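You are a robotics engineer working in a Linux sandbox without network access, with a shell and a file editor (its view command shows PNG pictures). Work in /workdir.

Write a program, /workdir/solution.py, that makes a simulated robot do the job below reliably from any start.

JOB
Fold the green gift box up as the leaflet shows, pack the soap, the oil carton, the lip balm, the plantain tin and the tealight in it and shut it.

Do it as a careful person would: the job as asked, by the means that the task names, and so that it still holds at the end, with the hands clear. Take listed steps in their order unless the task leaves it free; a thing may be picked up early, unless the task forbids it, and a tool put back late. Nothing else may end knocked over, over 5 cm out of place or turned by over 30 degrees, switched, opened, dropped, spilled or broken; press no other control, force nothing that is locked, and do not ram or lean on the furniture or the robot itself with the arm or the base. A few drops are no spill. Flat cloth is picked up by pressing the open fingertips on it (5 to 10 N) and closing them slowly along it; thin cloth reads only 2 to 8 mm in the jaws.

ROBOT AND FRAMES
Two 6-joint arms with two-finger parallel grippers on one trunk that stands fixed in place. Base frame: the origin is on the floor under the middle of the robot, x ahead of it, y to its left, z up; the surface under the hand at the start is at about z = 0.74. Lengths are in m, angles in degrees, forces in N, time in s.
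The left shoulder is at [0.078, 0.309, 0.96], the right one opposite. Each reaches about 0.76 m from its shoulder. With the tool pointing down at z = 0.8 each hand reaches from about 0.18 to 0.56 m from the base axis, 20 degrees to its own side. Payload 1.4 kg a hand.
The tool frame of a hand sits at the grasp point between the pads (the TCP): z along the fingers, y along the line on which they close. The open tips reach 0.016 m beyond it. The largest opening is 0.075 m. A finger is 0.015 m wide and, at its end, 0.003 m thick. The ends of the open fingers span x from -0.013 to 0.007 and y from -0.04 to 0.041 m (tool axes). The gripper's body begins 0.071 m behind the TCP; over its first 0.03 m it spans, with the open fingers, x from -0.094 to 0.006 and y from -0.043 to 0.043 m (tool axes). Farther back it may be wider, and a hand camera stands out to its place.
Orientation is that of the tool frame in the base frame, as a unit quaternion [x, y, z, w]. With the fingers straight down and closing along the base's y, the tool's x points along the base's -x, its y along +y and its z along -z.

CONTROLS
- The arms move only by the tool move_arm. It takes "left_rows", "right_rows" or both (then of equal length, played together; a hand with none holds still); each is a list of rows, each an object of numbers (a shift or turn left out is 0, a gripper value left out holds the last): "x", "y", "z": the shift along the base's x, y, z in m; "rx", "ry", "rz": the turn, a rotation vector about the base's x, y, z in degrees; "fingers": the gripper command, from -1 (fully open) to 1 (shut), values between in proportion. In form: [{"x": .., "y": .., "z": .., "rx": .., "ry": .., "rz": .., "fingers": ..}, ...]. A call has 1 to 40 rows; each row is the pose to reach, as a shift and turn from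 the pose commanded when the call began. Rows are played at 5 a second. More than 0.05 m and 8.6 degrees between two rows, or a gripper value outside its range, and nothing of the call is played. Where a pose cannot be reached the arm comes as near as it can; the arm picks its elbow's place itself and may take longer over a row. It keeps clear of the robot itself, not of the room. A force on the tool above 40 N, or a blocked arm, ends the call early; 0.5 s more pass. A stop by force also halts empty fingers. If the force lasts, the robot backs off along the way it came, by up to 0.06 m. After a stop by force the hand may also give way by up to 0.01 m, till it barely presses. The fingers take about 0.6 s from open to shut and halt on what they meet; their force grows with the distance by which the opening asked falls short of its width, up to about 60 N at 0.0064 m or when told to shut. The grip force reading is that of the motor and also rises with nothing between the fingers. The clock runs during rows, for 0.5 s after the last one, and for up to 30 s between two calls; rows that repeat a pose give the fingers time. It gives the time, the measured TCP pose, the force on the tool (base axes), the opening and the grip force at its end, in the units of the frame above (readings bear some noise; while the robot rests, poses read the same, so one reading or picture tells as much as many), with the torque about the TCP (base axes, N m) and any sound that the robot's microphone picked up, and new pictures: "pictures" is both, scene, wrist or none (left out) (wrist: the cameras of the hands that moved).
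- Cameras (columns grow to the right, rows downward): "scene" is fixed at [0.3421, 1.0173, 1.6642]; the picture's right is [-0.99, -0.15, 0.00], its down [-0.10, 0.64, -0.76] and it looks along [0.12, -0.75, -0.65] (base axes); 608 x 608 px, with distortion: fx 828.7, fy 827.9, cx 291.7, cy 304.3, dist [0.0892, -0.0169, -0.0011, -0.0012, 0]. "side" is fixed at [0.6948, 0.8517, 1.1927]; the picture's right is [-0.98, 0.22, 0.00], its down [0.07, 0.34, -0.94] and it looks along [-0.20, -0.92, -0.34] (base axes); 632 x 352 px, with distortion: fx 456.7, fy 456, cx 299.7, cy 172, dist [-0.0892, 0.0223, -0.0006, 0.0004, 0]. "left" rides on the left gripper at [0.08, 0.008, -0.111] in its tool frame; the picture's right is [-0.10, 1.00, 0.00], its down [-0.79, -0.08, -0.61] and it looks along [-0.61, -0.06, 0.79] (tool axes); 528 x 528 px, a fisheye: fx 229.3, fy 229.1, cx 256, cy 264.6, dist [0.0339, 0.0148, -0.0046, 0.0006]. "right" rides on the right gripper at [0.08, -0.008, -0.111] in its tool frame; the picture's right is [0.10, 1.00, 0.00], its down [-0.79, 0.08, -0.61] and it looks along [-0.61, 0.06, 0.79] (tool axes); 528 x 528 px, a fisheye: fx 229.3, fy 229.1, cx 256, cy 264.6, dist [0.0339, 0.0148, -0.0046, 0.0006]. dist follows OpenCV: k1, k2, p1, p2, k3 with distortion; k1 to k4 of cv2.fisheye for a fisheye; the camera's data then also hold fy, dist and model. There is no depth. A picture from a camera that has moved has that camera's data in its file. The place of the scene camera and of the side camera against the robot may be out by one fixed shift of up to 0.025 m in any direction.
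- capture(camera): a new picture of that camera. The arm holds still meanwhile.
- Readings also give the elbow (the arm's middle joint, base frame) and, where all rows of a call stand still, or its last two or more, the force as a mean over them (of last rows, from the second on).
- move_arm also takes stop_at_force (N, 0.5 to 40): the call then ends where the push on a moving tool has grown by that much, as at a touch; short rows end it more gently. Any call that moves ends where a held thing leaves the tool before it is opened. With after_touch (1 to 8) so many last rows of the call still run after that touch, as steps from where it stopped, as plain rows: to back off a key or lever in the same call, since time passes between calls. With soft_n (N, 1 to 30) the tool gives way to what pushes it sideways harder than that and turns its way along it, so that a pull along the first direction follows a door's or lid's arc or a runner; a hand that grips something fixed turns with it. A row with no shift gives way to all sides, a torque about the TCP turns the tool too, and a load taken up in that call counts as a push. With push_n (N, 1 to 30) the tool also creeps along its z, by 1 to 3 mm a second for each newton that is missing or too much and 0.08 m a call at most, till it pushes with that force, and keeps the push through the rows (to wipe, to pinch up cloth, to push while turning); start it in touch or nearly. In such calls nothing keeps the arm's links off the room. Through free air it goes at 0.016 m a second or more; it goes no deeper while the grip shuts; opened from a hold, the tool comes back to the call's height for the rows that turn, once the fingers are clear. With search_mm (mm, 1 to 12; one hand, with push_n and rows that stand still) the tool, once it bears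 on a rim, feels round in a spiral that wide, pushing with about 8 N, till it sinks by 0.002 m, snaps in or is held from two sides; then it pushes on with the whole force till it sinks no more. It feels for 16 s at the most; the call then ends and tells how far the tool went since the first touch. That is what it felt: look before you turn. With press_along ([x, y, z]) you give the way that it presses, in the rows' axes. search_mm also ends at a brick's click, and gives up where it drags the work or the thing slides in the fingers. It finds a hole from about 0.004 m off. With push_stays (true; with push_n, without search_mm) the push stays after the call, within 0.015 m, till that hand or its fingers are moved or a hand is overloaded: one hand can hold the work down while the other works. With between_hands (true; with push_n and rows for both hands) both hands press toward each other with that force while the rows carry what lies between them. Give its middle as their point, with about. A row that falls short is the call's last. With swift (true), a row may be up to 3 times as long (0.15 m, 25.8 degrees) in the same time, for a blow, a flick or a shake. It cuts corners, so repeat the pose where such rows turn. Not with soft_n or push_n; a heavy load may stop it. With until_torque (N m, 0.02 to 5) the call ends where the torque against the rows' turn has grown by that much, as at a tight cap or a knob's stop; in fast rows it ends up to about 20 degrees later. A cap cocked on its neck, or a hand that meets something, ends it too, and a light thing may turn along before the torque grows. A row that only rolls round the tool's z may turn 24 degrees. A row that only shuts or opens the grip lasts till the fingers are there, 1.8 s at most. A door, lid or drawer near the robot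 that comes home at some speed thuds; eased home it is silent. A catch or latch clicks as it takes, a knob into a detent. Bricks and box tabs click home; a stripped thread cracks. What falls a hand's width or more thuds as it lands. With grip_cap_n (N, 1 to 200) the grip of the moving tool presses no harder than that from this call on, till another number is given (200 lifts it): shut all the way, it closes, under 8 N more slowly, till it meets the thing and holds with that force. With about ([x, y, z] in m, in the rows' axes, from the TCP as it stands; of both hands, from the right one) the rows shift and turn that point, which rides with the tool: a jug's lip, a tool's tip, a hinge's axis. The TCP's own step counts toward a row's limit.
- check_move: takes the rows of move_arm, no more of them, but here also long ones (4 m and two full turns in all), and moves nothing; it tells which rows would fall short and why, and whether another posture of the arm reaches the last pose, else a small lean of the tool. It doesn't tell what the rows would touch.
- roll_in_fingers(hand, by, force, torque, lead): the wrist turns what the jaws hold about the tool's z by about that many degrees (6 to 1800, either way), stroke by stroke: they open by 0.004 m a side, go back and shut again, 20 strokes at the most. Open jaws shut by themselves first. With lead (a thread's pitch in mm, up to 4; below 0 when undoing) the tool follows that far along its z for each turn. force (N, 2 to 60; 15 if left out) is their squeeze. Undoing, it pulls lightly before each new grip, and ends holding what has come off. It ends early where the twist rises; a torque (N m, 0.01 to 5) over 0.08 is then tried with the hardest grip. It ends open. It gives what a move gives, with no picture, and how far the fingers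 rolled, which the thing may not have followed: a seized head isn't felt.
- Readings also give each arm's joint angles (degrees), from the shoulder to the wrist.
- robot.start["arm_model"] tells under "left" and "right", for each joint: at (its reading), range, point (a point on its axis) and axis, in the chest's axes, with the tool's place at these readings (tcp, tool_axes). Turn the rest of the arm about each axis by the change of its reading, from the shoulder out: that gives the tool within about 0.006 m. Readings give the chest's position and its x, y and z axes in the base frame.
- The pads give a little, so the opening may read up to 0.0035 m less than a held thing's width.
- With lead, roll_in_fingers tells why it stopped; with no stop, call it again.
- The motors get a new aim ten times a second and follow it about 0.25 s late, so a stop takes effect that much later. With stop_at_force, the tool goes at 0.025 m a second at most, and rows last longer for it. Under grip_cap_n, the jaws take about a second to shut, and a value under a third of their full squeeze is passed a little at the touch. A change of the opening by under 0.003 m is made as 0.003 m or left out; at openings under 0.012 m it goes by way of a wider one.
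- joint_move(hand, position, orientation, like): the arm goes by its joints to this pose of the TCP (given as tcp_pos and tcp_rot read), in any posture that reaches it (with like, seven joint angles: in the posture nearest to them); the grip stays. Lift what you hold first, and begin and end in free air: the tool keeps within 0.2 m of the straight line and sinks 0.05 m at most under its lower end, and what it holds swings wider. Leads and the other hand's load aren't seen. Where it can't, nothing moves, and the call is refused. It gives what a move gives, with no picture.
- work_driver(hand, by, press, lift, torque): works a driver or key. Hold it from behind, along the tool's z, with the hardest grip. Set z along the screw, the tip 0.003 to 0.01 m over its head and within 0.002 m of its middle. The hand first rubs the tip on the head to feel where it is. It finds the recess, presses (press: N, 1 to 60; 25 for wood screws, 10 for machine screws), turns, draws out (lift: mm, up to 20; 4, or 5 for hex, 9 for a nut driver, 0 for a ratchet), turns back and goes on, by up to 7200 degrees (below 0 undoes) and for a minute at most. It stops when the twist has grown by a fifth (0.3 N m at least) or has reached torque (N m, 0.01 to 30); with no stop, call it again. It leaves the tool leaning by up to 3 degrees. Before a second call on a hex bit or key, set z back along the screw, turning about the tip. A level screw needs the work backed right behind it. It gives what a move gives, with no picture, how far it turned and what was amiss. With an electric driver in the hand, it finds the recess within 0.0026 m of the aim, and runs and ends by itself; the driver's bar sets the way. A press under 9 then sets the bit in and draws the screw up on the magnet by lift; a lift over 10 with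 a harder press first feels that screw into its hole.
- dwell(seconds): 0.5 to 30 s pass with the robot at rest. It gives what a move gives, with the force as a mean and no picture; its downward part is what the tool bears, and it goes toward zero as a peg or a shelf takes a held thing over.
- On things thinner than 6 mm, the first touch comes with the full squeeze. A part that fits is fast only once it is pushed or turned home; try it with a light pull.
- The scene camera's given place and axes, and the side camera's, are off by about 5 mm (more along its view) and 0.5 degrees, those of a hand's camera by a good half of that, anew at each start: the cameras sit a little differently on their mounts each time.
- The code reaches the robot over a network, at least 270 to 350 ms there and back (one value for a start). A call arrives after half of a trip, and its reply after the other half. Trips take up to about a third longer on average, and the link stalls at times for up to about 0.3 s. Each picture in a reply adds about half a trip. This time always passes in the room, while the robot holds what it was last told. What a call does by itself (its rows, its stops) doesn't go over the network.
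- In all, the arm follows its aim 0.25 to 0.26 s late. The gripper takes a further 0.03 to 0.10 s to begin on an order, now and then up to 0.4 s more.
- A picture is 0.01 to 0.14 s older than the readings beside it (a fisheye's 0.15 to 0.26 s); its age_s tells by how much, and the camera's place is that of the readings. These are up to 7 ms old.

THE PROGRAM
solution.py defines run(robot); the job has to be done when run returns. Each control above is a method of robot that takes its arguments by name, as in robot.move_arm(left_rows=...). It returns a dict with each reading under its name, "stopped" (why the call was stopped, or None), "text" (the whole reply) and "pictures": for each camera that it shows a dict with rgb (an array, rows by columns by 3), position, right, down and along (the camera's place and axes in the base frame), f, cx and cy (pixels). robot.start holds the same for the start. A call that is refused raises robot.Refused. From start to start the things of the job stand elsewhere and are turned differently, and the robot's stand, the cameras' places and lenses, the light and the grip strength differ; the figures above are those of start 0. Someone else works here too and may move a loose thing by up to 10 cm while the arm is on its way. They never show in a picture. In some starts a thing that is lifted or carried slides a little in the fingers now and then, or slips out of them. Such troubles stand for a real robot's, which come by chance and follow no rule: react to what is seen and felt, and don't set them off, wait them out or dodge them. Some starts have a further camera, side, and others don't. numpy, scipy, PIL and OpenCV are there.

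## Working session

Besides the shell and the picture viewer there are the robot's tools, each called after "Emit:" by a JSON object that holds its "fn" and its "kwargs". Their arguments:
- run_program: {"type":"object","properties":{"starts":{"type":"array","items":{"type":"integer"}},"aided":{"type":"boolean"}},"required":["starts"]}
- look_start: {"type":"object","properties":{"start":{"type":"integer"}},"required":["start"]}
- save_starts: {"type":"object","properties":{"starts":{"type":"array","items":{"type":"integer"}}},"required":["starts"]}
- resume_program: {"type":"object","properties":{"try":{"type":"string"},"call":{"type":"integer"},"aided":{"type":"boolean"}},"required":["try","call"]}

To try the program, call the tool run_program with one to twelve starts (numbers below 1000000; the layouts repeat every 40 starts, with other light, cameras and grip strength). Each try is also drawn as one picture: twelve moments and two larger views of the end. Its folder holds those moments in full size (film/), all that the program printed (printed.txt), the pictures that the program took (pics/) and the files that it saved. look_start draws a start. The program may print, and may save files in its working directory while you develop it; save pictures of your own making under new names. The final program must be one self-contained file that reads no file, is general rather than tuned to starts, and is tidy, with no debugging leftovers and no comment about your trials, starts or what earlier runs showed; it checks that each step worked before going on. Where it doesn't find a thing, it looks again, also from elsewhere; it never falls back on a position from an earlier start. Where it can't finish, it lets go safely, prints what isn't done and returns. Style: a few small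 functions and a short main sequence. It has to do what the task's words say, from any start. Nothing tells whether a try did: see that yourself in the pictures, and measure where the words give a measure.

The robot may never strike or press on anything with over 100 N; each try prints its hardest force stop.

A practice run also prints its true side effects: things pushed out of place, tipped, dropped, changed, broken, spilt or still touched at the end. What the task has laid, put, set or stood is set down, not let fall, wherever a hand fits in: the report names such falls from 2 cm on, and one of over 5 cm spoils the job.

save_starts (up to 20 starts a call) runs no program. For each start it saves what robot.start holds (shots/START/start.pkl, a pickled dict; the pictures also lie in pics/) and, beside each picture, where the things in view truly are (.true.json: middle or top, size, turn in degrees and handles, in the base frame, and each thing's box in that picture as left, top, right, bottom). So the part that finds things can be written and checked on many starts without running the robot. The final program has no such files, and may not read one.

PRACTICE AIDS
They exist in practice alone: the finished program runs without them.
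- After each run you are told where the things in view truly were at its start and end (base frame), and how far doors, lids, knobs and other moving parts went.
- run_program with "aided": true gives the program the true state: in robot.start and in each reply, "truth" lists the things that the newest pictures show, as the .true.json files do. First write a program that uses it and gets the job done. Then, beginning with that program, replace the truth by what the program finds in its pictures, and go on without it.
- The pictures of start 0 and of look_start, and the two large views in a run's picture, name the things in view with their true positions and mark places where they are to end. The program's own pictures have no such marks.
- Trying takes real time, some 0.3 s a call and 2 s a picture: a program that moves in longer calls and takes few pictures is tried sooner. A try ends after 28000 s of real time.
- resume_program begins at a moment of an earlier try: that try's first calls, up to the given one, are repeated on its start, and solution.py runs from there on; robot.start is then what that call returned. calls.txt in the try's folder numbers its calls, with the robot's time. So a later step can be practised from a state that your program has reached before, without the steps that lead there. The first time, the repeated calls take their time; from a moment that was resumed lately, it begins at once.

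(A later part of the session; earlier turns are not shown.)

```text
truly, at the end (base frame, m): green gift box middle [0.401, 0.004, 0.741], turned -180.0 degrees; soap middle [0.444, 0.023, 0.753], turned 91.0 degrees; green gift box inside top [0.401, 0.002, 0.743], turned -180.0 degrees; oil carton middle [0.438, -0.029, 0.754], turned -90.0 degrees; lip balm middle [0.351, -0.03, 0.754], turned 90.0 degrees; plantain tin middle [0.381, 0.021, 0.752], turned 99.0 degrees; tealight middle [0.336, 0.019, 0.751], turned -96.0 degrees; green gift box right front ear middle [0.328, 0.067, 0.766], turned to 89.6 degrees (shut 90.0, open 0.0); green gift box wall top middle [0.4, 0.067, 0.79], turned to 92.7 degrees (shut 90.0, open 0.0); green gift box right back ear middle [0.327, -0.06, 0.766], turned to 89.4 degrees (shut 90.0, open 0.0); green gift box front wall middle [0.4, 0.071, 0.766], turned to 89.4 degrees (shut 90.0, open 0.0); green gift box inner wall middle [0.4, 0.064, 0.766], turned to 86.4 degrees (shut 90.0, open 0.0); green gift box back wall middle [0.401, -0.064, 0.766], turned to 87.6 degrees (shut 90.0, open 0.0)
truly, parts that move: green gift box inner wall turns from 90 (shut) to 0 (open) degrees: -0 at the start, -2.6 to 109 on the way, 86.4 at the end; green gift box wall top turns from 90 (shut) to 0 (open) degrees: -0 at the start, -0.4 to 126.4 on the way, 92.7 at the end; green gift box front wall turns from 90 (shut) to 0 (open) degrees: -0 at the start, -0.6 to 91.7 on the way, 89.4 at the end; green gift box left front ear turns from 90 (shut) to 0 (open) degrees: -0 at the start, -27.9 to 149.6 on the way, 89.6 at the end; green gift box lid turns from 90 (shut) to 0 (open) degrees: -0 at the start, -0.1 to 95.4 on the way, 95.4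 at the end; green gift box right lid wing turns from 90 (shut) to 0 (open) degrees: 0 at the start, 0 to 157.3 on the way, 93.2 at the end; green gift box right front ear turns from 90 (shut) to 0 (open) degrees: -0 at the start, -6.3 to 149.5 on the way, 89.6 at the end; green gift box back wall turns from 90 (shut) to 0 (open) degrees: -0 at the start, -1.1 to 90.5 on the way, 87.6 at the end
The box is folded, packed and shut.

start 224: the program ran to its end; ended at 1832 s after 836 calls; force stops 0; side effects: none; picture: runs/106_start224/film.png
truly, at the start (base frame, m): green gift box middle [0.398, -0.106, 0.741], turned 156.0 degrees; soap middle [0.34, 0.307, 0.75], turned -7.0 degrees; green gift box inside top [0.397, -0.107, 0.743], turned 156.0 degrees; oil carton middle [0.379, -0.518, 0.751], turned 153.0 degrees; lip balm middle [0.389, -0.411, 0.751], turned -65.0 degrees; plantain tin middle [0.345, 0.198, 0.749], turned 168.0 degrees; tealight middle [0.458, 0.235, 0.748], turned -103.0 degrees; green gift box lid middle [0.325, -0.267, 0.741], turned to -0.0 degrees (shut 90.0, open 0.0); green gift box back wall middle [0.36, -0.189, 0.741], turned to -0.0 degrees (shut 90.0, open 0.0); green gift box right lid wing middle [0.219, -0.223, 0.741], turned to 0.0 degrees (shut 90.0, open 0.0); green gift box lid flap middle [0.291, -0.342, 0.741], turned to 0.0 degrees (shut 90.0, open 0.0); green gift box right back ear middle [0.246, -0.137, 0.741], turned to 0.0 degrees (shut 90.0, open 0.0); lid middle [0.13, 0.66, 0.974], turned -140.0 degrees; lavender oil bottle middle [0.13, 0.66, 0.94], turned -140.0 degrees; green gift box left lid wing middle [0.429, -0.317, 0.741], turned to 0.0 degrees (shut 90.0, open 0.0);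 green gift box left back ear middle [0.475, -0.24, 0.741], turned to 0.0 degrees (shut 90.0, open 0.0)
truly, at the end (base frame, m): green gift box middle [0.4, 0.01, 0.741], turned -180.0 degrees; soap middle [0.449, 0.029, 0.753], turned -91.0 degrees; green gift box inside top [0.4, 0.008, 0.743], turned -180.0 degrees; oil carton middle [0.441, -0.021, 0.754], turned 90.0 degrees; lip balm middle [0.354, -0.025, 0.754], turned -90.0 degrees; plantain tin middle [0.381, 0.028, 0.752], turned 172.0 degrees; tealight middle [0.337, 0.031, 0.751], turned -113.0 degrees; lid middle [0.13, 0.66, 0.974], turned -140.0 degrees; lavender oil bottle middle [0.13, 0.66, 0.94], turned -140.0 degrees; desk fan middle [0.391, 0.725, 1.099], turned -176.0 degrees; desk fan speed dial middle [0.386, 0.795, 0.947], turned to 0.0 degrees (shut 0.0, open 120.0); desk fan vanes middle [0.388, 0.766, 1.165], turned to 0.0 degrees (shut 0.0, open 180.0); green gift box right front ear middle [0.327, 0.073, 0.766], turned to 89.6 degrees (shut 90.0, open 0.0); green gift box wall top middle [0.4, 0.073, 0.79], turned to 94.4 degrees (shut 90.0, open 0.0); green gift box front wall middle [0.4, 0.077, 0.766], turned to 89.4 degrees (shut 90.0, open 0.0); green gift box inner wall middle [0.4, 0.069, 0.766], turned to 84.7 degrees (shut 90.0, open 0.0)
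truly, parts that move: green gift box lid turns from 90 (shut) to 0 (open) degrees: -0 at the start, -0.2 to 95.5 on the way, 95.3 at the end; green gift box back wall turns from 90 (shut) to 0 (open) degrees: -0 at the start, -0.5 to 90.5 on the way, 87.6 at the end; green gift box right lid wing turns from 90 (shut) to 0 (open) degrees: 0 at the start, 0 to 159.9 on the way, 94.6 at the end; green gift box lid flap turns from 90 (shut) to 0 (open) degrees: 0 at the start, 0 to 128.4 on the way, 84.3 at the end; green gift box right back ear turns from 90 (shut) to 0 (open) degrees: 0 at the start, -2.7 to 149.9 on the way, 89.4 at the end; green gift box left lid wing turns from 90 (shut) to 0 (open) degrees: 0 at the start, 0 to 151.6 on the way, 88.6 at the end; green gift box left back ear turns from 90 (shut) to 0 (open) degrees: 0 at the start, -6.8 to 149.4 on the way, 89.4 at the end; green gift box inner wall turns from 90 (shut) to 0 (open) degrees: -0 at the start, -4.4 to 108.9 on the way, 84.7 at the end
The box is folded, packed and shut.

start 229: the program ran to its end; ended at 1992 s after 875 calls; force stops 0; side effects: none; picture: runs/106_start229/film.png
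truly, at the start (base frame, m): green gift box middle [0.331, 0.074, 0.741], turned 178.0 degrees; soap middle [0.33, 0.387, 0.75], turned -94.0 degrees; green gift box inside top [0.331, 0.073, 0.743], turned 178.0 degrees; oil carton middle [0.3, -0.388, 0.751], turned -107.0 degrees; lip balm middle [0.316, -0.318, 0.751], turned -71.0 degrees; plantain tin middle [0.244, 0.282, 0.749], turned -62.0 degrees; tealight middle [0.395, 0.325, 0.748], turned -88.0 degrees; green gift box lid middle [0.324, -0.103, 0.741], turned to -0.0 degrees (shut 90.0, open 0.0); green gift box back wall middle [0.327, -0.017, 0.741], turned to -0.0 degrees (shut 90.0, open 0.0); green gift box lid flap middle [0.321, -0.184, 0.741], turned to 0.0 degrees (shut 90.0, open 0.0); green gift box right lid wing middle [0.209, -0.101, 0.741], turned to 0.0 degrees (shut 90.0, open 0.0); green gift box wall top middle [0.336, 0.193, 0.741], turned to -0.0 degrees (shut 90.0, open 0.0); green gift box inner wall middle [0.337, 0.221, 0.741], turned to -0.0 degrees (shut 90.0, open 0.0); green gift box front wall middle [0.335, 0.166, 0.741], turned to -0.0 degrees (shut 90.0, open 0.0); green gift box left lid wing middle [0.439, -0.11, 0.741], turned to 0.0 degrees (shut 90.0, open 0.0); green gift box right back ear middle [0.202, -0.011, 0.741], turned to 0.0 degrees (shut 90.0, open 0.0)
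truly, at the end (base frame, m): green gift box middle [0.403, 0.008, 0.741], turned 179.0 degrees; soap middle [0.452, 0.026, 0.753], turned -90.0 degrees; green gift box inside top [0.403, 0.007, 0.743], turned 179.0 degrees; oil carton middle [0.444, -0.026, 0.754], turned -91.0 degrees; lip balm middle [0.357, -0.02, 0.754], turned -91.0 degrees; tealight middle [0.339, 0.027, 0.751], turned -81.0 degrees; lid middle [0.08, 0.76, 0.974], turned -140.0 degrees; lavender oil bottle middle [0.08, 0.76, 0.94], turned -140.0 degrees; desk fan middle [0.34, 0.825, 1.099], turned -176.0 degrees; green gift box wall top middle [0.404, 0.072, 0.79], turned to 90.7 degrees (shut 90.0, open 0.0); lid middle [0.08, 0.83, 0.974], turned 180.0 degrees; eucalyptus oil bottle middle [0.08, 0.83, 0.94], turned 180.0 degrees; green gift box front wall middle [0.404, 0.075, 0.766], turned to 89.4 degrees (shut 90.0, open 0.0); green gift box inner wall middle [0.404, 0.068, 0.766], turned to 88.4 degrees (shut 90.0, open 0.0); green gift box right back ear middle [0.329, -0.054, 0.766], turned to 89.4 degrees (shut 90.0, open 0.0); green gift box lid flap middle [0.404, 0.063, 0.764], turned to 84.2 degrees (shut 90.0, open 0.0)
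truly, parts that move: green gift box lid turns from 90 (shut) to 0 (open) degrees: -0 at the start, -0.2 to 95.4 on the way, 95.4 at the end; green gift box back wall turns from 90 (shut) to 0 (open) degrees: -0 at the start, -0.6 to 90.5 on the way, 87.6 at the end; green gift box lid flap turns from 90 (shut) to 0 (open) degrees: 0 at the start, 0 to 121 on the way, 84.2 at the end; green gift box right lid wing turns from 90 (shut) to 0 (open) degrees: 0 at the start, 0 to 151.1 on the way, 87.9 at the end; green gift box wall top turns from 90 (shut) to 0 (open) degrees: -0 at the start, -0.4 to 118.2 on the way, 90.7 at the end; green gift box inner wall turns from 90 (shut) to 0 (open) degrees: -0 at the start, -1.5 to 103.5 on the way, 88.4 at the end; green gift box front wall turns from 90 (shut) to 0 (open) degrees: -0 at the start, -0.9 to 91 on the way, 89.4 at the end; green gift box left lid wing turns from 90 (shut) to 0 (open) degrees: 0 at the start, 0 to 154.9 on the way, 90.3 at the end
The box is folded, packed and shut.

start 233: the program ran to its end; ended at 1589 s after 710 calls; force stops 2, the hardest at 46 N; side effects: none; picture: runs/106_start233/film.png
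truly, at the start (base frame, m): green gift box middle [0.431, 0.047, 0.741], turned -179.0 degrees; soap middle [0.394, 0.406, 0.75], turned -33.0 degrees; green gift box inside top [0.431, 0.046, 0.743], turned -179.0 degrees; oil carton middle [0.39, -0.39, 0.751], turned -140.0 degrees; lip balm middle [0.453, -0.294, 0.751], turned -16.0 degrees; plantain tin middle [0.416, 0.277, 0.749], turned -81.0 degrees; tealight middle [0.496, 0.328, 0.748], turned -69.0 degrees; green gift box right front ear middle [0.304, 0.138, 0.741], turned to -0.0 degrees (shut 90.0, open 0.0); green gift box inner wall middle [0.429, 0.194, 0.741], turned to -0.0 degrees (shut 90.0, open 0.0); green gift box wall top middle [0.43, 0.166, 0.741], turned to -0.0 degrees (shut 90.0, open 0.0); green gift box front wall middle [0.43, 0.139, 0.741], turned to -0.0 degrees (shut 90.0, open 0.0); green gift box right side middle [0.305, 0.046, 0.741], turned to 0.0 degrees (shut 90.0, open 0.0); green gift box left front ear middle [0.556, 0.141, 0.741], turned to -0.0 degrees (shut 90.0, open 0.0); green gift box right back ear middle [0.307, -0.045, 0.741], turned to 0.0 degrees (shut 90.0, open 0.0); green gift box back wall middle [0.433, -0.044, 0.741], turned to -0.0 degrees (shut 90.0, open 0.0); green gift box left side middle [0.558, 0.049, 0.741], turned to 0.0 degrees (shut 90.0, open 0.0)
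truly, at the end (base frame, m): green gift box middle [0.402, 0.0, 0.741], turned -180.0 degrees; soap middle [0.394, 0.406, 0.75], turned -33.0 degrees; green gift box inside top [0.402, -0.001, 0.743], turned -180.0 degrees; oil carton middle [0.39, -0.39, 0.751], turned -140.0 degrees; lip balm middle [0.456, -0.33, 0.751], turned -90.0 degrees; plantain tin middle [0.416, 0.277, 0.749], turned -81.0 degrees; tealight middle [0.496, 0.328, 0.748], turned -69.0 degrees; green gift box lid flap middle [0.404, -0.219, 0.833], turned to 51.7 degrees (shut 90.0, open 0.0); green gift box right lid wing middle [0.306, -0.159, 0.796], turned to 89.9 degrees (shut 90.0, open 0.0); green gift box lid middle [0.404, -0.166, 0.779], turned to 30.0 degrees (shut 90.0, open 0.0); green gift box left lid wing middle [0.501, -0.158, 0.796], turned to 88.9 degrees (shut 90.0, open 0.0); green gift box right back ear middle [0.328, -0.069, 0.766], turned to 79.1 degrees (shut 90.0, open 0.0); green gift box back wall middle [0.403, -0.091, 0.743], turned to 3.7 degrees (shut 90.0, open 0.0); green gift box right front ear middle [0.329, 0.063, 0.766], turned to 89.6 degrees (shut 90.0, open 0.0); green gift box wall top middle [0.402, 0.064, 0.791], turned to 86.2 degrees (shut 90.0, open 0.0); green gift box front wall middle [0.402, 0.067, 0.766], turned to 89.4 degrees (shut 90.0, open 0.0)
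truly, parts that move: green gift box right front ear turns from 90 (shut) to 0 (open) degrees: -0 at the start, -10.8 to 149.5 on the way, 89.6 at the end; green gift box inner wall turns from 90 (shut) to 0 (open) degrees: -0 at the start, -4 to 107.3 on the way, 93 at the end; green gift box wall top turns from 90 (shut) to 0 (open) degrees: -0 at the start, -0.4 to 109.4 on the way, 86.2 at the end; green gift box front wall turns from 90 (shut) to 0 (open) degrees: -0 at the start, -2.5 to 90.7 on the way, 89.4 at the end; green gift box right side turns from 90 (shut) to 0 (open) degrees: 0 at the start, 0 to 139.8 on the way, 89.1 at the end; green gift box left front ear turns from 90 (shut) to 0 (open) degrees: -0 at the start, -6.1 to 149.7 on the way, 89.6 at the end; green gift box right back ear turns from 90 (shut) to 0 (open) degrees: 0 at the start, -10.8 to 149.5 on the way, 79.1 at the end; green gift box back wall turns from 90 (shut) to 0 (open) degrees: -0 at the start, -0.6 to 20.7 on the way, 3.7 at the end
Stopped because the back wall is not up. Not done: folding the lid, packing, shutting.

start 235: the program ran to its end; ended at 1767 s after 777 calls; force stops 1, the hardest at 40 N; side effects: none; picture: runs/106_start235/film.png
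truly, at the start (base frame, m): green gift box middle [0.476, 0.052, 0.741], turned 179.0 degrees; soap middle [0.461, 0.384, 0.75], turned -78.0 degrees; green gift box inside top [0.476, 0.05, 0.743], turned 179.0 degrees; oil carton middle [0.441, -0.407, 0.751], turned -23.0 degrees; lip balm middle [0.486, -0.323, 0.751], turned -103.0 degrees; plantain tin middle [0.414, 0.306, 0.749], turned -81.0 degrees; tealight middle [0.534, 0.294, 0.748], turned -104.0 degrees; green gift box right lid wing middle [0.359, -0.127, 0.741], turned to 0.0 degrees (shut 90.0, open 0.0); lavender oil bottle middle [0.23, 0.76, 0.94], turned -140.0 degrees; lid middle [0.23, 0.76, 0.974], turned -140.0 degrees; green gift box right back ear middle [0.349, -0.038, 0.741], turned to 0.0 degrees (shut 90.0, open 0.0); green gift box lid middle [0.474, -0.126, 0.741], turned to -0.0 degrees (shut 90.0, open 0.0); green gift box lid flap middle [0.474, -0.207, 0.741], turned to 0.0 degrees (shut 90.0, open 0.0); green gift box right side middle [0.35, 0.053, 0.741], turned to 0.0 degrees (shut 90.0, open 0.0); green gift box back wall middle [0.475, -0.04, 0.741], turned to -0.0 degrees (shut 90.0, open 0.0); eucalyptus oil bottle middle [0.23, 0.83, 0.94], turned 180.0 degrees
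truly, at the end (base frame, m): green gift box middle [0.453, 0.004, 0.741], turned -180.0 degrees; green gift box inside top [0.453, 0.002, 0.743], turned -180.0 degrees; oil carton middle [0.493, -0.028, 0.754], turned -90.0 degrees; lip balm middle [0.409, -0.03, 0.754], turned -89.0 degrees; plantain tin middle [0.438, 0.022, 0.752], turned -77.0 degrees; tealight middle [0.388, 0.022, 0.751], turned -107.0 degrees; lid middle [0.23, 0.76, 0.974], turned -140.0 degrees; lavender oil bottle middle [0.23, 0.76, 0.94], turned -140.0 degrees; lid middle [0.23, 0.83, 0.974], turned 180.0 degrees; eucalyptus oil bottle middle [0.23, 0.83, 0.94], turned 180.0 degrees; desk fan middle [0.491, 0.825, 1.099], turned -176.0 degrees; green gift box right back ear middle [0.38, -0.06, 0.766], turned to 89.4 degrees (shut 90.0, open 0.0)
truly, parts that move: green gift box right lid wing turns from 90 (shut) to 0 (open) degrees: 0 at the start, 0 to 147.6 on the way, 87.9 at the end; green gift box right back ear turns from 90 (shut) to 0 (open) degrees: 0 at the start, -13 to 149.4 on the way, 89.4 at the end; green gift box lid turns from 90 (shut) to 0 (open) degrees: -0 at the start, -0.2 to 95.4 on the way, 95.4 at the end; green gift box lid flap turns from 90 (shut) to 0 (open) degrees: 0 at the start, 0 to 120.4 on the way, 84.2 at the end; green gift box right side turns from 90 (shut) to 0 (open) degrees: 0 at the start, 0 to 140.8 on the way, 89.8 at the end; green gift box back wall turns from 90 (shut) to 0 (open) degrees: -0 at the start, -0.9 to 90.5 on the way, 87.6 at the end; green gift box right front ear turns from 90 (shut) to 0 (open) degrees: -0 at the start, -13 to 149.9 on the way, 89.6 at the end; green gift box inner wall turns from 90 (shut) to 0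 (open) degrees: -0 at the start, -1.3 to 109.8 on the way, 91.6 at the end
The box is folded, packed and shut.

start 238: the program ran to its end; ended at 1936 s after 857 calls; force stops 1, the hardest at 40 N; side effects: none; picture: runs/106_start238/film.png
truly, at the start (base frame, m): green gift box middle [0.477, 0.066, 0.741], turned -174.0 degrees; soap middle [0.487, 0.388, 0.75], turned 1.0 degrees; green gift box inside top [0.477, 0.064, 0.743], turned -174.0 degrees; oil carton middle [0.479, -0.407, 0.751], turned -12.0 degrees; lip balm middle [0.478, -0.299, 0.751], turned 93.0 degrees; plantain tin middle [0.427, 0.29, 0.749], turned -112.0 degrees; tealight middle [0.563, 0.289, 0.748], turned -92.0 degrees; lavender oil bottle middle [0.23, 0.76, 0.94], turned -140.0 degrees; green gift box right back ear middle [0.361, -0.038, 0.741], turned to 0.0 degrees (shut 90.0, open 0.0); green gift box right lid wing middle [0.381, -0.125, 0.741], turned to 0.0 degrees (shut 90.0, open 0.0); green gift box right side middle [0.351, 0.053, 0.741], turned to 0.0 degrees (shut 90.0, open 0.0); green gift box lid middle [0.495, -0.111, 0.741], turned to -0.0 degrees (shut 90.0, open 0.0); green gift box back wall middle [0.486, -0.025, 0.741], turned to -0.0 degrees (shut 90.0, open 0.0); green gift box lid flap middle [0.504, -0.192, 0.741], turned to 0.0 degrees (shut 90.0, open 0.0); green gift box right front ear middle [0.342, 0.145, 0.741], turned to -0.0 degrees (shut 90.0, open 0.0); desk fan middle [0.491, 0.825, 1.099], turned -176.0 degrees
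truly, at the end (base frame, m): green gift box middle [0.444, 0.007, 0.741], turned -180.0 degrees; soap middle [0.49, 0.027, 0.753], turned 90.0 degrees; green gift box inside top [0.444, 0.005, 0.743], turned -180.0 degrees; oil carton middle [0.488, -0.025, 0.754], turned -90.0 degrees; lip balm middle [0.395, -0.024, 0.754], turned 91.0 degrees; plantain tin middle [0.43, 0.027, 0.752], turned -113.0 degrees; tealight middle [0.382, 0.029, 0.751], turned -154.0 degrees; desk fan middle [0.491, 0.825, 1.099], turned -176.0 degrees; green gift box wall top middle [0.444, 0.071, 0.79], turned to 91.2 degrees (shut 90.0, open 0.0); green gift box right back ear middle [0.37, -0.056, 0.766], turned to 89.4 degrees (shut 90.0, open 0.0)
truly, parts that move: green gift box right back ear turns from 90 (shut) to 0 (open) degrees: 0 at the start, -16.4 to 149.8 on the way, 89.4 at the end; green gift box right lid wing turns from 90 (shut) to 0 (open) degrees: 0 at the start, 0 to 159.3 on the way, 90.7 at the end; green gift box right side turns from 90 (shut) to 0 (open) degrees: 0 at the start, 0 to 142.2 on the way, 89.8 at the end; green gift box lid turns from 90 (shut) to 0 (open) degrees: -0 at the start, -0.3 to 95.3 on the way, 95.3 at the end; green gift box back wall turns from 90 (shut) to 0 (open) degrees: -0 at the start, -1.6 to 90.5 on the way, 87.6 at the end; green gift box lid flap turns from 90 (shut) to 0 (open) degrees: 0 at the start, 0 to 125 on the way, 84.3 at the end; green gift box right front ear turns from 90 (shut) to 0 (open) degrees: -0 at the start, -16.4 to 150.1 on the way, 89.6 at the end; green gift box inner wall turns from 90 (shut) to 0 (open) degrees: -0 at the start, -1.4 to 109.3 on the way, 88 at the end
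The box is folded, packed and shut.
```

```bash
cd /workdir; ls runs | tail -15; cat src/7_main.py
```

```text
103_start49
104_start49
105_start49
106_start201
106_start204
106_start207
106_start211
106_start214
106_start215
106_start220
106_start224
106_start229
106_start233
106_start235
106_start238
# ---------------------------------------------------------------- shutting

FLAP_REST = 58
AJAR = 63  # the lid's angle at which the flap is bent in
LID_OPEN = choices({"back": range(10, 90, 5), "lid": range(0, 76, 5), "flap": [FLAP_REST]})
LID_TUCKED = [{"back": 88, "lid": lid, "flap": 150 - 0.7 * lid} for lid in range(77, 97, 3)]


def lid_ways(cell, flip, sway):
    """Ways with the shut fingers near the lid's end, and with one near its hinge and one behind the back wall."""
    at = in_plane(cell.box(), (0, 0), -90, flip, sway)

    def point(back, lid, out, away):
        poses = panel_poses({"back": back, "lid": lid})
        return carry(poses[INDEX["lid"]], [0, PANELS["lid"].hinge[1] - out, -away])[1:]

    def under_lid(back, lid, force=0, away=0, behind=0):
        v, z = point(back, lid, 94 + back / 8, away)
        return at(behind - v, z, -52, 0, INNER, (-force * sin(back), -force * cos(back)))

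    def on_lid(back, lid, ahead=0, down=0, behind=0, away=0):
        v, z = point(back, lid, 52, away)
        lean = min(atan(z - 34, max(v + 68, 0)), 52) if back > 80 else 52
        width = min(np.hypot(z - 34, v + 68), 70) if back > 80 else np.clip(1.3 * (z - 32), 0, 66)
        return at(-v, z, -lean, width, INNER, (-ahead, down), (-behind, 0))

    return under_lid, on_lid


def flap_ways(cell, flip, sway):
    """Ways with the shut fingertips on the front wall's ridge, and on the flap's outer face."""
    at = in_plane(cell.box(), (0, 0), 90, flip, sway)

    def on_ridge(height, force=0, out=0, lean=48):
        return at(61 + out, 54 + height, -lean, 0, 0, (-0.22 * force, force))

    def on_flap(lid, flap, force=0, away=0):
        poses = panel_poses({"back": 89, "lid": lid, "flap": flap})
        _, v, z = carry(poses[INDEX["flap"]], [0, -266, -2.5 - away])
        return at(v, z, -30, 0, 0, (-force, 0.15 * force))

    return on_ridge, on_flap


def shutting_styles(cell):
    """For each hand the best stance for shutting the lid, or None."""
    lid, flap = [], []
    for _, flip, sway in stances(range(-20, 21, 10)):
        (under_lid, on_lid), (on_ridge, _) = lid_ways(cell, flip, sway), flap_ways(cell, flip, sway)
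        ways = [under_lid(0, 8, behind=55), under_lid(90, 36), on_lid(85, 15), on_lid(90, 45), on_lid(90, 90)]
        lid.append(Option(RIGHT, ways, abs(sway), (flip, sway)))
        flap.append(Option(LEFT, [on_ridge(0), on_ridge(70, out=45), on_ridge(0, lean=0)], abs(sway), (flip, sway)))
    found = {RIGHT: ranked(lid), LEFT: ranked(flap)}
    return {hand: best[0][1].style for hand, best in found.items()} if all(found.values()) else None


def lid_stances(cell, station):
    """Both hands' stances for working the lid, once the box lies where there are any."""
    cell.park()
    if not shutting_styles(cell):
        slide(cell, station)
    styles = shutting_styles(cell)
    if not styles:
        raise Failed("the lid is out of reach")
    return styles


def hold_ridge(cell, station):
    """The left hand holds the box down by its front wall. Returns both hands' stances."""
    left, styles = cell.arms[LEFT], lid_stances(cell, station)
    approach(left, flap_ways(cell, *styles[LEFT])[0](40, out=25))
    on_ridge, _ = flap_ways(cell, *styles[LEFT])
    left.move(on_ridge(12), step=10)
    left.settle()
    left.move(*[on_ridge(height, force) for height, force in ((4, 0), (0, 0), (0, 4), (0, 17))])
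    return styles


@until(lambda cell, station: fold_of(cell, "back") >= 54, 3, "the back wall is not up", [LID_OPEN])
def stand_back(cell, station):
    """Creases the back wall by pushing it upright by the lid and holding it there for a while."""
    styles, right = hold_ridge(cell, station), cell.arms[RIGHT]
    under_lid, _ = lid_ways(cell, *styles[RIGHT])
    right.travel(under_lid(0, 8, behind=55))
    right.move(under_lid(0, 8), step=15)
    right.guide(*[under_lid(back, 8 + 0.3 * back, 2) for back in np.linspace(0, 90, 8)[1:]], limit=16)
    cell.angles.update(back=90, lid=35)
    cell.call("dwell", seconds=6)
    right.move(*[under_lid(back, 8 + 0.3 * back) for back in (75, 60, 45)], under_lid(35, 18, behind=40), step=20)
    cell.park()
    cell.look(None, choices({"back": range(8, 65, 4), "lid": range(0, 53, 4)}))


def swing_lid(cell, on_lid):
    """Pushes the back wall upright by the lid."""
    right, start = cell.arms[RIGHT], np.array([cell.angles["back"], cell.angles["lid"]])
    end = np.array([90, max(start[1] + 6, 28)])
    right.travel(backed(on_lid(*start, away=25), 110))
    right.move(on_lid(*start, away=25), step=20)
    right.guide(*[on_lid(*start + k * (end - start), 4 * k) for k in np.linspace(0, 1, 5)], limit=16)
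    cell.angles.update(back=90, lid=end[1])


def lower_lid(cell, on_lid, on_ridge):
    """Brings the lid down till the wings are in, takes the left hand off the ridge and sets the lid by sight
    so that the flap can swing in over the ridge. Returns by how much more the lid has to be asked to turn."""
    left, right, more = cell.arms[LEFT], cell.arms[RIGHT], 0
    right.guide(on_lid(90, 38, 3, 1), on_lid(90, 46, 2, 3, 2), limit=16)
    right.move(on_lid(90, 48, 0, 3, 1), step=8, wait=1)
    left.move(on_ridge(0), on_ridge(6, out=8), on_ridge(25, out=60), on_ridge(65, out=50, lean=30), step=15)
    right.guide(on_lid(90, 55, 0, 4, 1))
    for _ in range(5):
        right.move(on_lid(90, AJAR + more, 0, 4, 1), step=4, wait=3)
        cell.angles.update(back=89, flap=FLAP_REST)
        cell.look(left, guesses=choices({"lid": [AJAR + off for off in (0, -6, 6, 12, -12, 18, -18, -24)]}))
        beyond = fold_of(cell, "back") - 89 - AJAR
        if beyond < -11 and more >= 0:
            raise Blocked("a wing is caught on a side")
        if -6 < beyond < 2:
            break
        more -= np.clip(beyond + 1.5, -6, 9)
    return more


def tuck_flap(cell, on_lid, on_flap, more):
    """The left hand bends the flap in behind the front wall while the right pushes against it."""
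    left, right, forward = cell.arms[LEFT], cell.arms[RIGHT], cell.box()[:3, 1]
    stop, extra = right.miss(right.way.pose) @ forward, np.zeros(3)
    left.move(on_flap(AJAR, FLAP_REST, away=12), step=12)
    left.settle()
    bending = [(AJAR, flap) for flap in np.linspace(FLAP_REST, 116, 7)]
    for lid, flap in bending + [(67, 115), (71, 113), (75, 111), (79, 108)]:
        force = 0.11 * (flap - FLAP_REST)
        right.move(on_lid(90, lid + more, 0, 4 + (lid - AJAR) / 5, 1 + 0.7 * force))
        way, given = on_flap(lid, flap, force), right.miss(right.way.pose) @ forward - stop + 0.4 * force
        extra = left.guide(way._replace(pose=pose(-given * forward) @ way.pose), extra=extra)
    right.move(on_lid(90, 84 + more / 2, 0, 8, 5), step=8)
    left.move(on_flap(78, 108, 3), step=8)
    right.move(on_lid(90, 85, 0, 8, 2), step=8)
    left.move(on_flap(76, 100, away=6), on_flap(72, 100, away=25), step=10)


def see_lid(cell, on_ridge):
    cell.arms[LEFT].travel(on_ridge(70, out=55, lean=30))
    swung = [angles for angles in LID_OPEN + LID_TUCKED if angles["back"] >= 45 and angles["lid"] >= 35]
    cell.look(cell.arms[LEFT], swung)
    cell.park()


@until(lambda cell, station: fold_of(cell, "back") > 162, 4, "the lid's flap is not tucked in", [LID_OPEN + LID_TUCKED])
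def tuck_lid(cell, station):
    """Swings the lid over, tucks its flap in and holds it down for a while."""
    styles, right = hold_ridge(cell, station), cell.arms[RIGHT]
    (_, on_lid), (on_ridge, _) = lid_ways(cell, *styles[RIGHT]), flap_ways(cell, *styles[LEFT])
    swing_lid(cell, on_lid)
    more = lower_lid(cell, on_lid, on_ridge)
    on_ridge, on_flap = flap_ways(cell, *styles[LEFT])
    tuck_flap(cell, on_lid, on_flap, more)
    right.guide(*[on_lid(90, lid, 0, 8, 2) for lid in (88, 91, 92)])
    cell.call("dwell", seconds=10)
    right.move(*[on_lid(90, 90, away=away)._replace(width=OPEN) for away in (0, 15, 90)], step=12)
    right.park()
    see_lid(cell, on_ridge)


@until(lambda cell, station: fold_of(cell, "back") > 176, 2, "the lid is not quite down", [LID_TUCKED])
def press_lid(cell, station):
    """Presses the lid flush: one fingertip bears on the lid, the other comes to rest on the front wall."""
    left, style = cell.arms[LEFT], lid_stances(cell, station)[LEFT]
    approach(left, flap_ways(cell, *style)[0](70, out=25, lean=30))
    at = in_plane(cell.box(), (0, 0), 90, *style)
    left.move(at(63, 85, 0, 26, OUTER))
    left.settle()
    left.move(*[at(63, z, 0, 26, OUTER, (0, force), (0, force))
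                for z, force in ((70, 0), (60, 2), (54, 4), (52, 7))], step=8)
    cell.call("dwell", seconds=10)
    left.rise()
    see_lid(cell, flap_ways(cell, *style)[0])


# ---------------------------------------------------------------- the job

STATIONS = {"near side": (400, 10, 20, 90), "far side": (345, 10, 20, 30), "ears": (370, 0, 0, 28),
            "near wing": (420, 0, -15, 128), "final": (400, 0, 0, 108)}


def survey(cell):
    """Finds the blank and the things, and from them how far the table surely reaches."""
    cell.park()
    for _ in range(2):
        cell.look()
    things = things_to_pack()
    search(cell, things)
    cell.things = things
    cell.table_edge = min(cell.edges()[:, 0].min() + 12, *(thing.spot[0] - 25 for thing in things))


def stations(cell, *names):
    """Where the box has to lie for some steps: within reach, and far enough from the table's edge."""
    return [np.array([max(x, cell.table_edge + least), y, yaw]) for x, y, yaw, least in map(STATIONS.get, names)]


def raise_sides(cell):
    for_near_side, for_far_side, _ = route = stations(cell, "near side", "far side", "ears")
    clear_way(cell, route)
    found = strokes(cell, "near side")
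    if cell.spot[0] < 400 and (not found or found[0][0] < 8):
        crease(cell, "far side", 58, 150, for_far_side)
    crease(cell, "near side", 81, 150, for_near_side)
    if is_flat(cell, "far side"):
        slide(cell, for_far_side)
    crease(cell, "far side", 81, 150, for_far_side)


def turn_ears(cell):
    for_ears, _ = route = stations(cell, "ears", "final")
    clear_way(cell, route)
    for name in ("far front ear", "near front ear", "far back ear", "near back ear"):
        turn_ear(cell, name, for_ears)


def fold_front(cell):
    for_ears, _ = route = stations(cell, "ears", "final")
    clear_way(cell, route)
    crease(cell, "top", 64, 140, for_ears)
    raise_wall(cell, "front", for_ears)
    lock_front(cell)


def fold_lid(cell):
    for_ears, for_near_wing, final = route = stations(cell, "ears", "near wing", "final")
    clear_way(cell, route)
    crease(cell, "far wing", 88, 160, for_ears)
    slide(cell, for_near_wing)
    crease(cell, "near wing", 88, 160, for_near_wing)
    crease(cell, "flap", 55, 122, final)
    raise_wall(cell, "back", final)
    stand_back(cell, final)


def pack_things(cell):
    recheck(cell)
    for thing in cell.things:
        pack(cell, thing)
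    arm = cell.arms[LEFT]
    cell.park()
    arm.travel(grip_at([380, cell.spot[1], 0], 0)(120, OPEN))
    views = cell.look(arm)[1:]
    for thing in cell.things:
        if has_moved(thing, views, CARD):
            pack(cell, thing)


def shut_lid(cell):
    final, = stations(cell, "final")
    tuck_lid(cell, final)
    press_lid(cell, final)


STEPS = {"finding the blank and the things": survey,
         "raising the sides": raise_sides,
         "turning the ears in": turn_ears,
         "locking the front wall": fold_front,
         "folding the lid": fold_lid,
         "packing": pack_things,
         "shutting": shut_lid}


@until(lambda cell, name: name in cell.done, 3, "the hands are held up time and again")
def carry_out(cell, name):
    STEPS[name](cell)
    cell.done.append(name)


def run(robot):
    cell = Cell(robot)
    try:
        for name in STEPS:
            carry_out(cell, name)
        print("The box is folded, packed and shut.")
    except (Failed, robot.Refused) as trouble:
        with suppress(Failed, robot.Refused):
            cell.back_off()
        print(f"Stopped because {trouble}. Not done: {', '.join(name for name in STEPS if name not in cell.done)}.")
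```

```bash
cd /workdir; for s in 214 215 233; do echo == $s; ls runs/106_start$s; cat runs/106_start$s/printed.txt; ls runs/106_start$s/film; done
```

```text
== 214
calls.txt
film
film.png
pics
printed.txt
solution.py
Stopped because the lid's flap is not tucked in. Not done: shutting.
00_0s.png
01_684s.png
02_1198s.png
03_1432s.png
04_1572s.png
05_1665s.png
06_1778s.png
07_1864s.png
08_1951s.png
09_2021s.png
10_2106s.png
11_2176s.png
== 215
calls.txt
film
film.png
pics
printed.txt
solution.py
Stopped because the near wing is out of reach. Not done: folding the lid, packing, shutting.
00_0s.png
01_177s.png
02_419s.png
03_736s.png
04_862s.png
05_986s.png
06_1108s.png
07_1205s.png
08_1282s.png
09_1389s.png
10_1472s.png
11_1520s.png
== 233
calls.txt
film
film.png
pics
printed.txt
solution.py
Stopped because the back wall is not up. Not done: folding the lid, packing, shutting.
00_0s.png
01_319s.png
02_547s.png
03_781s.png
04_976s.png
05_1091s.png
06_1206s.png
07_1291s.png
08_1379s.png
09_1489s.png
10_1541s.png
11_1589s.png
```

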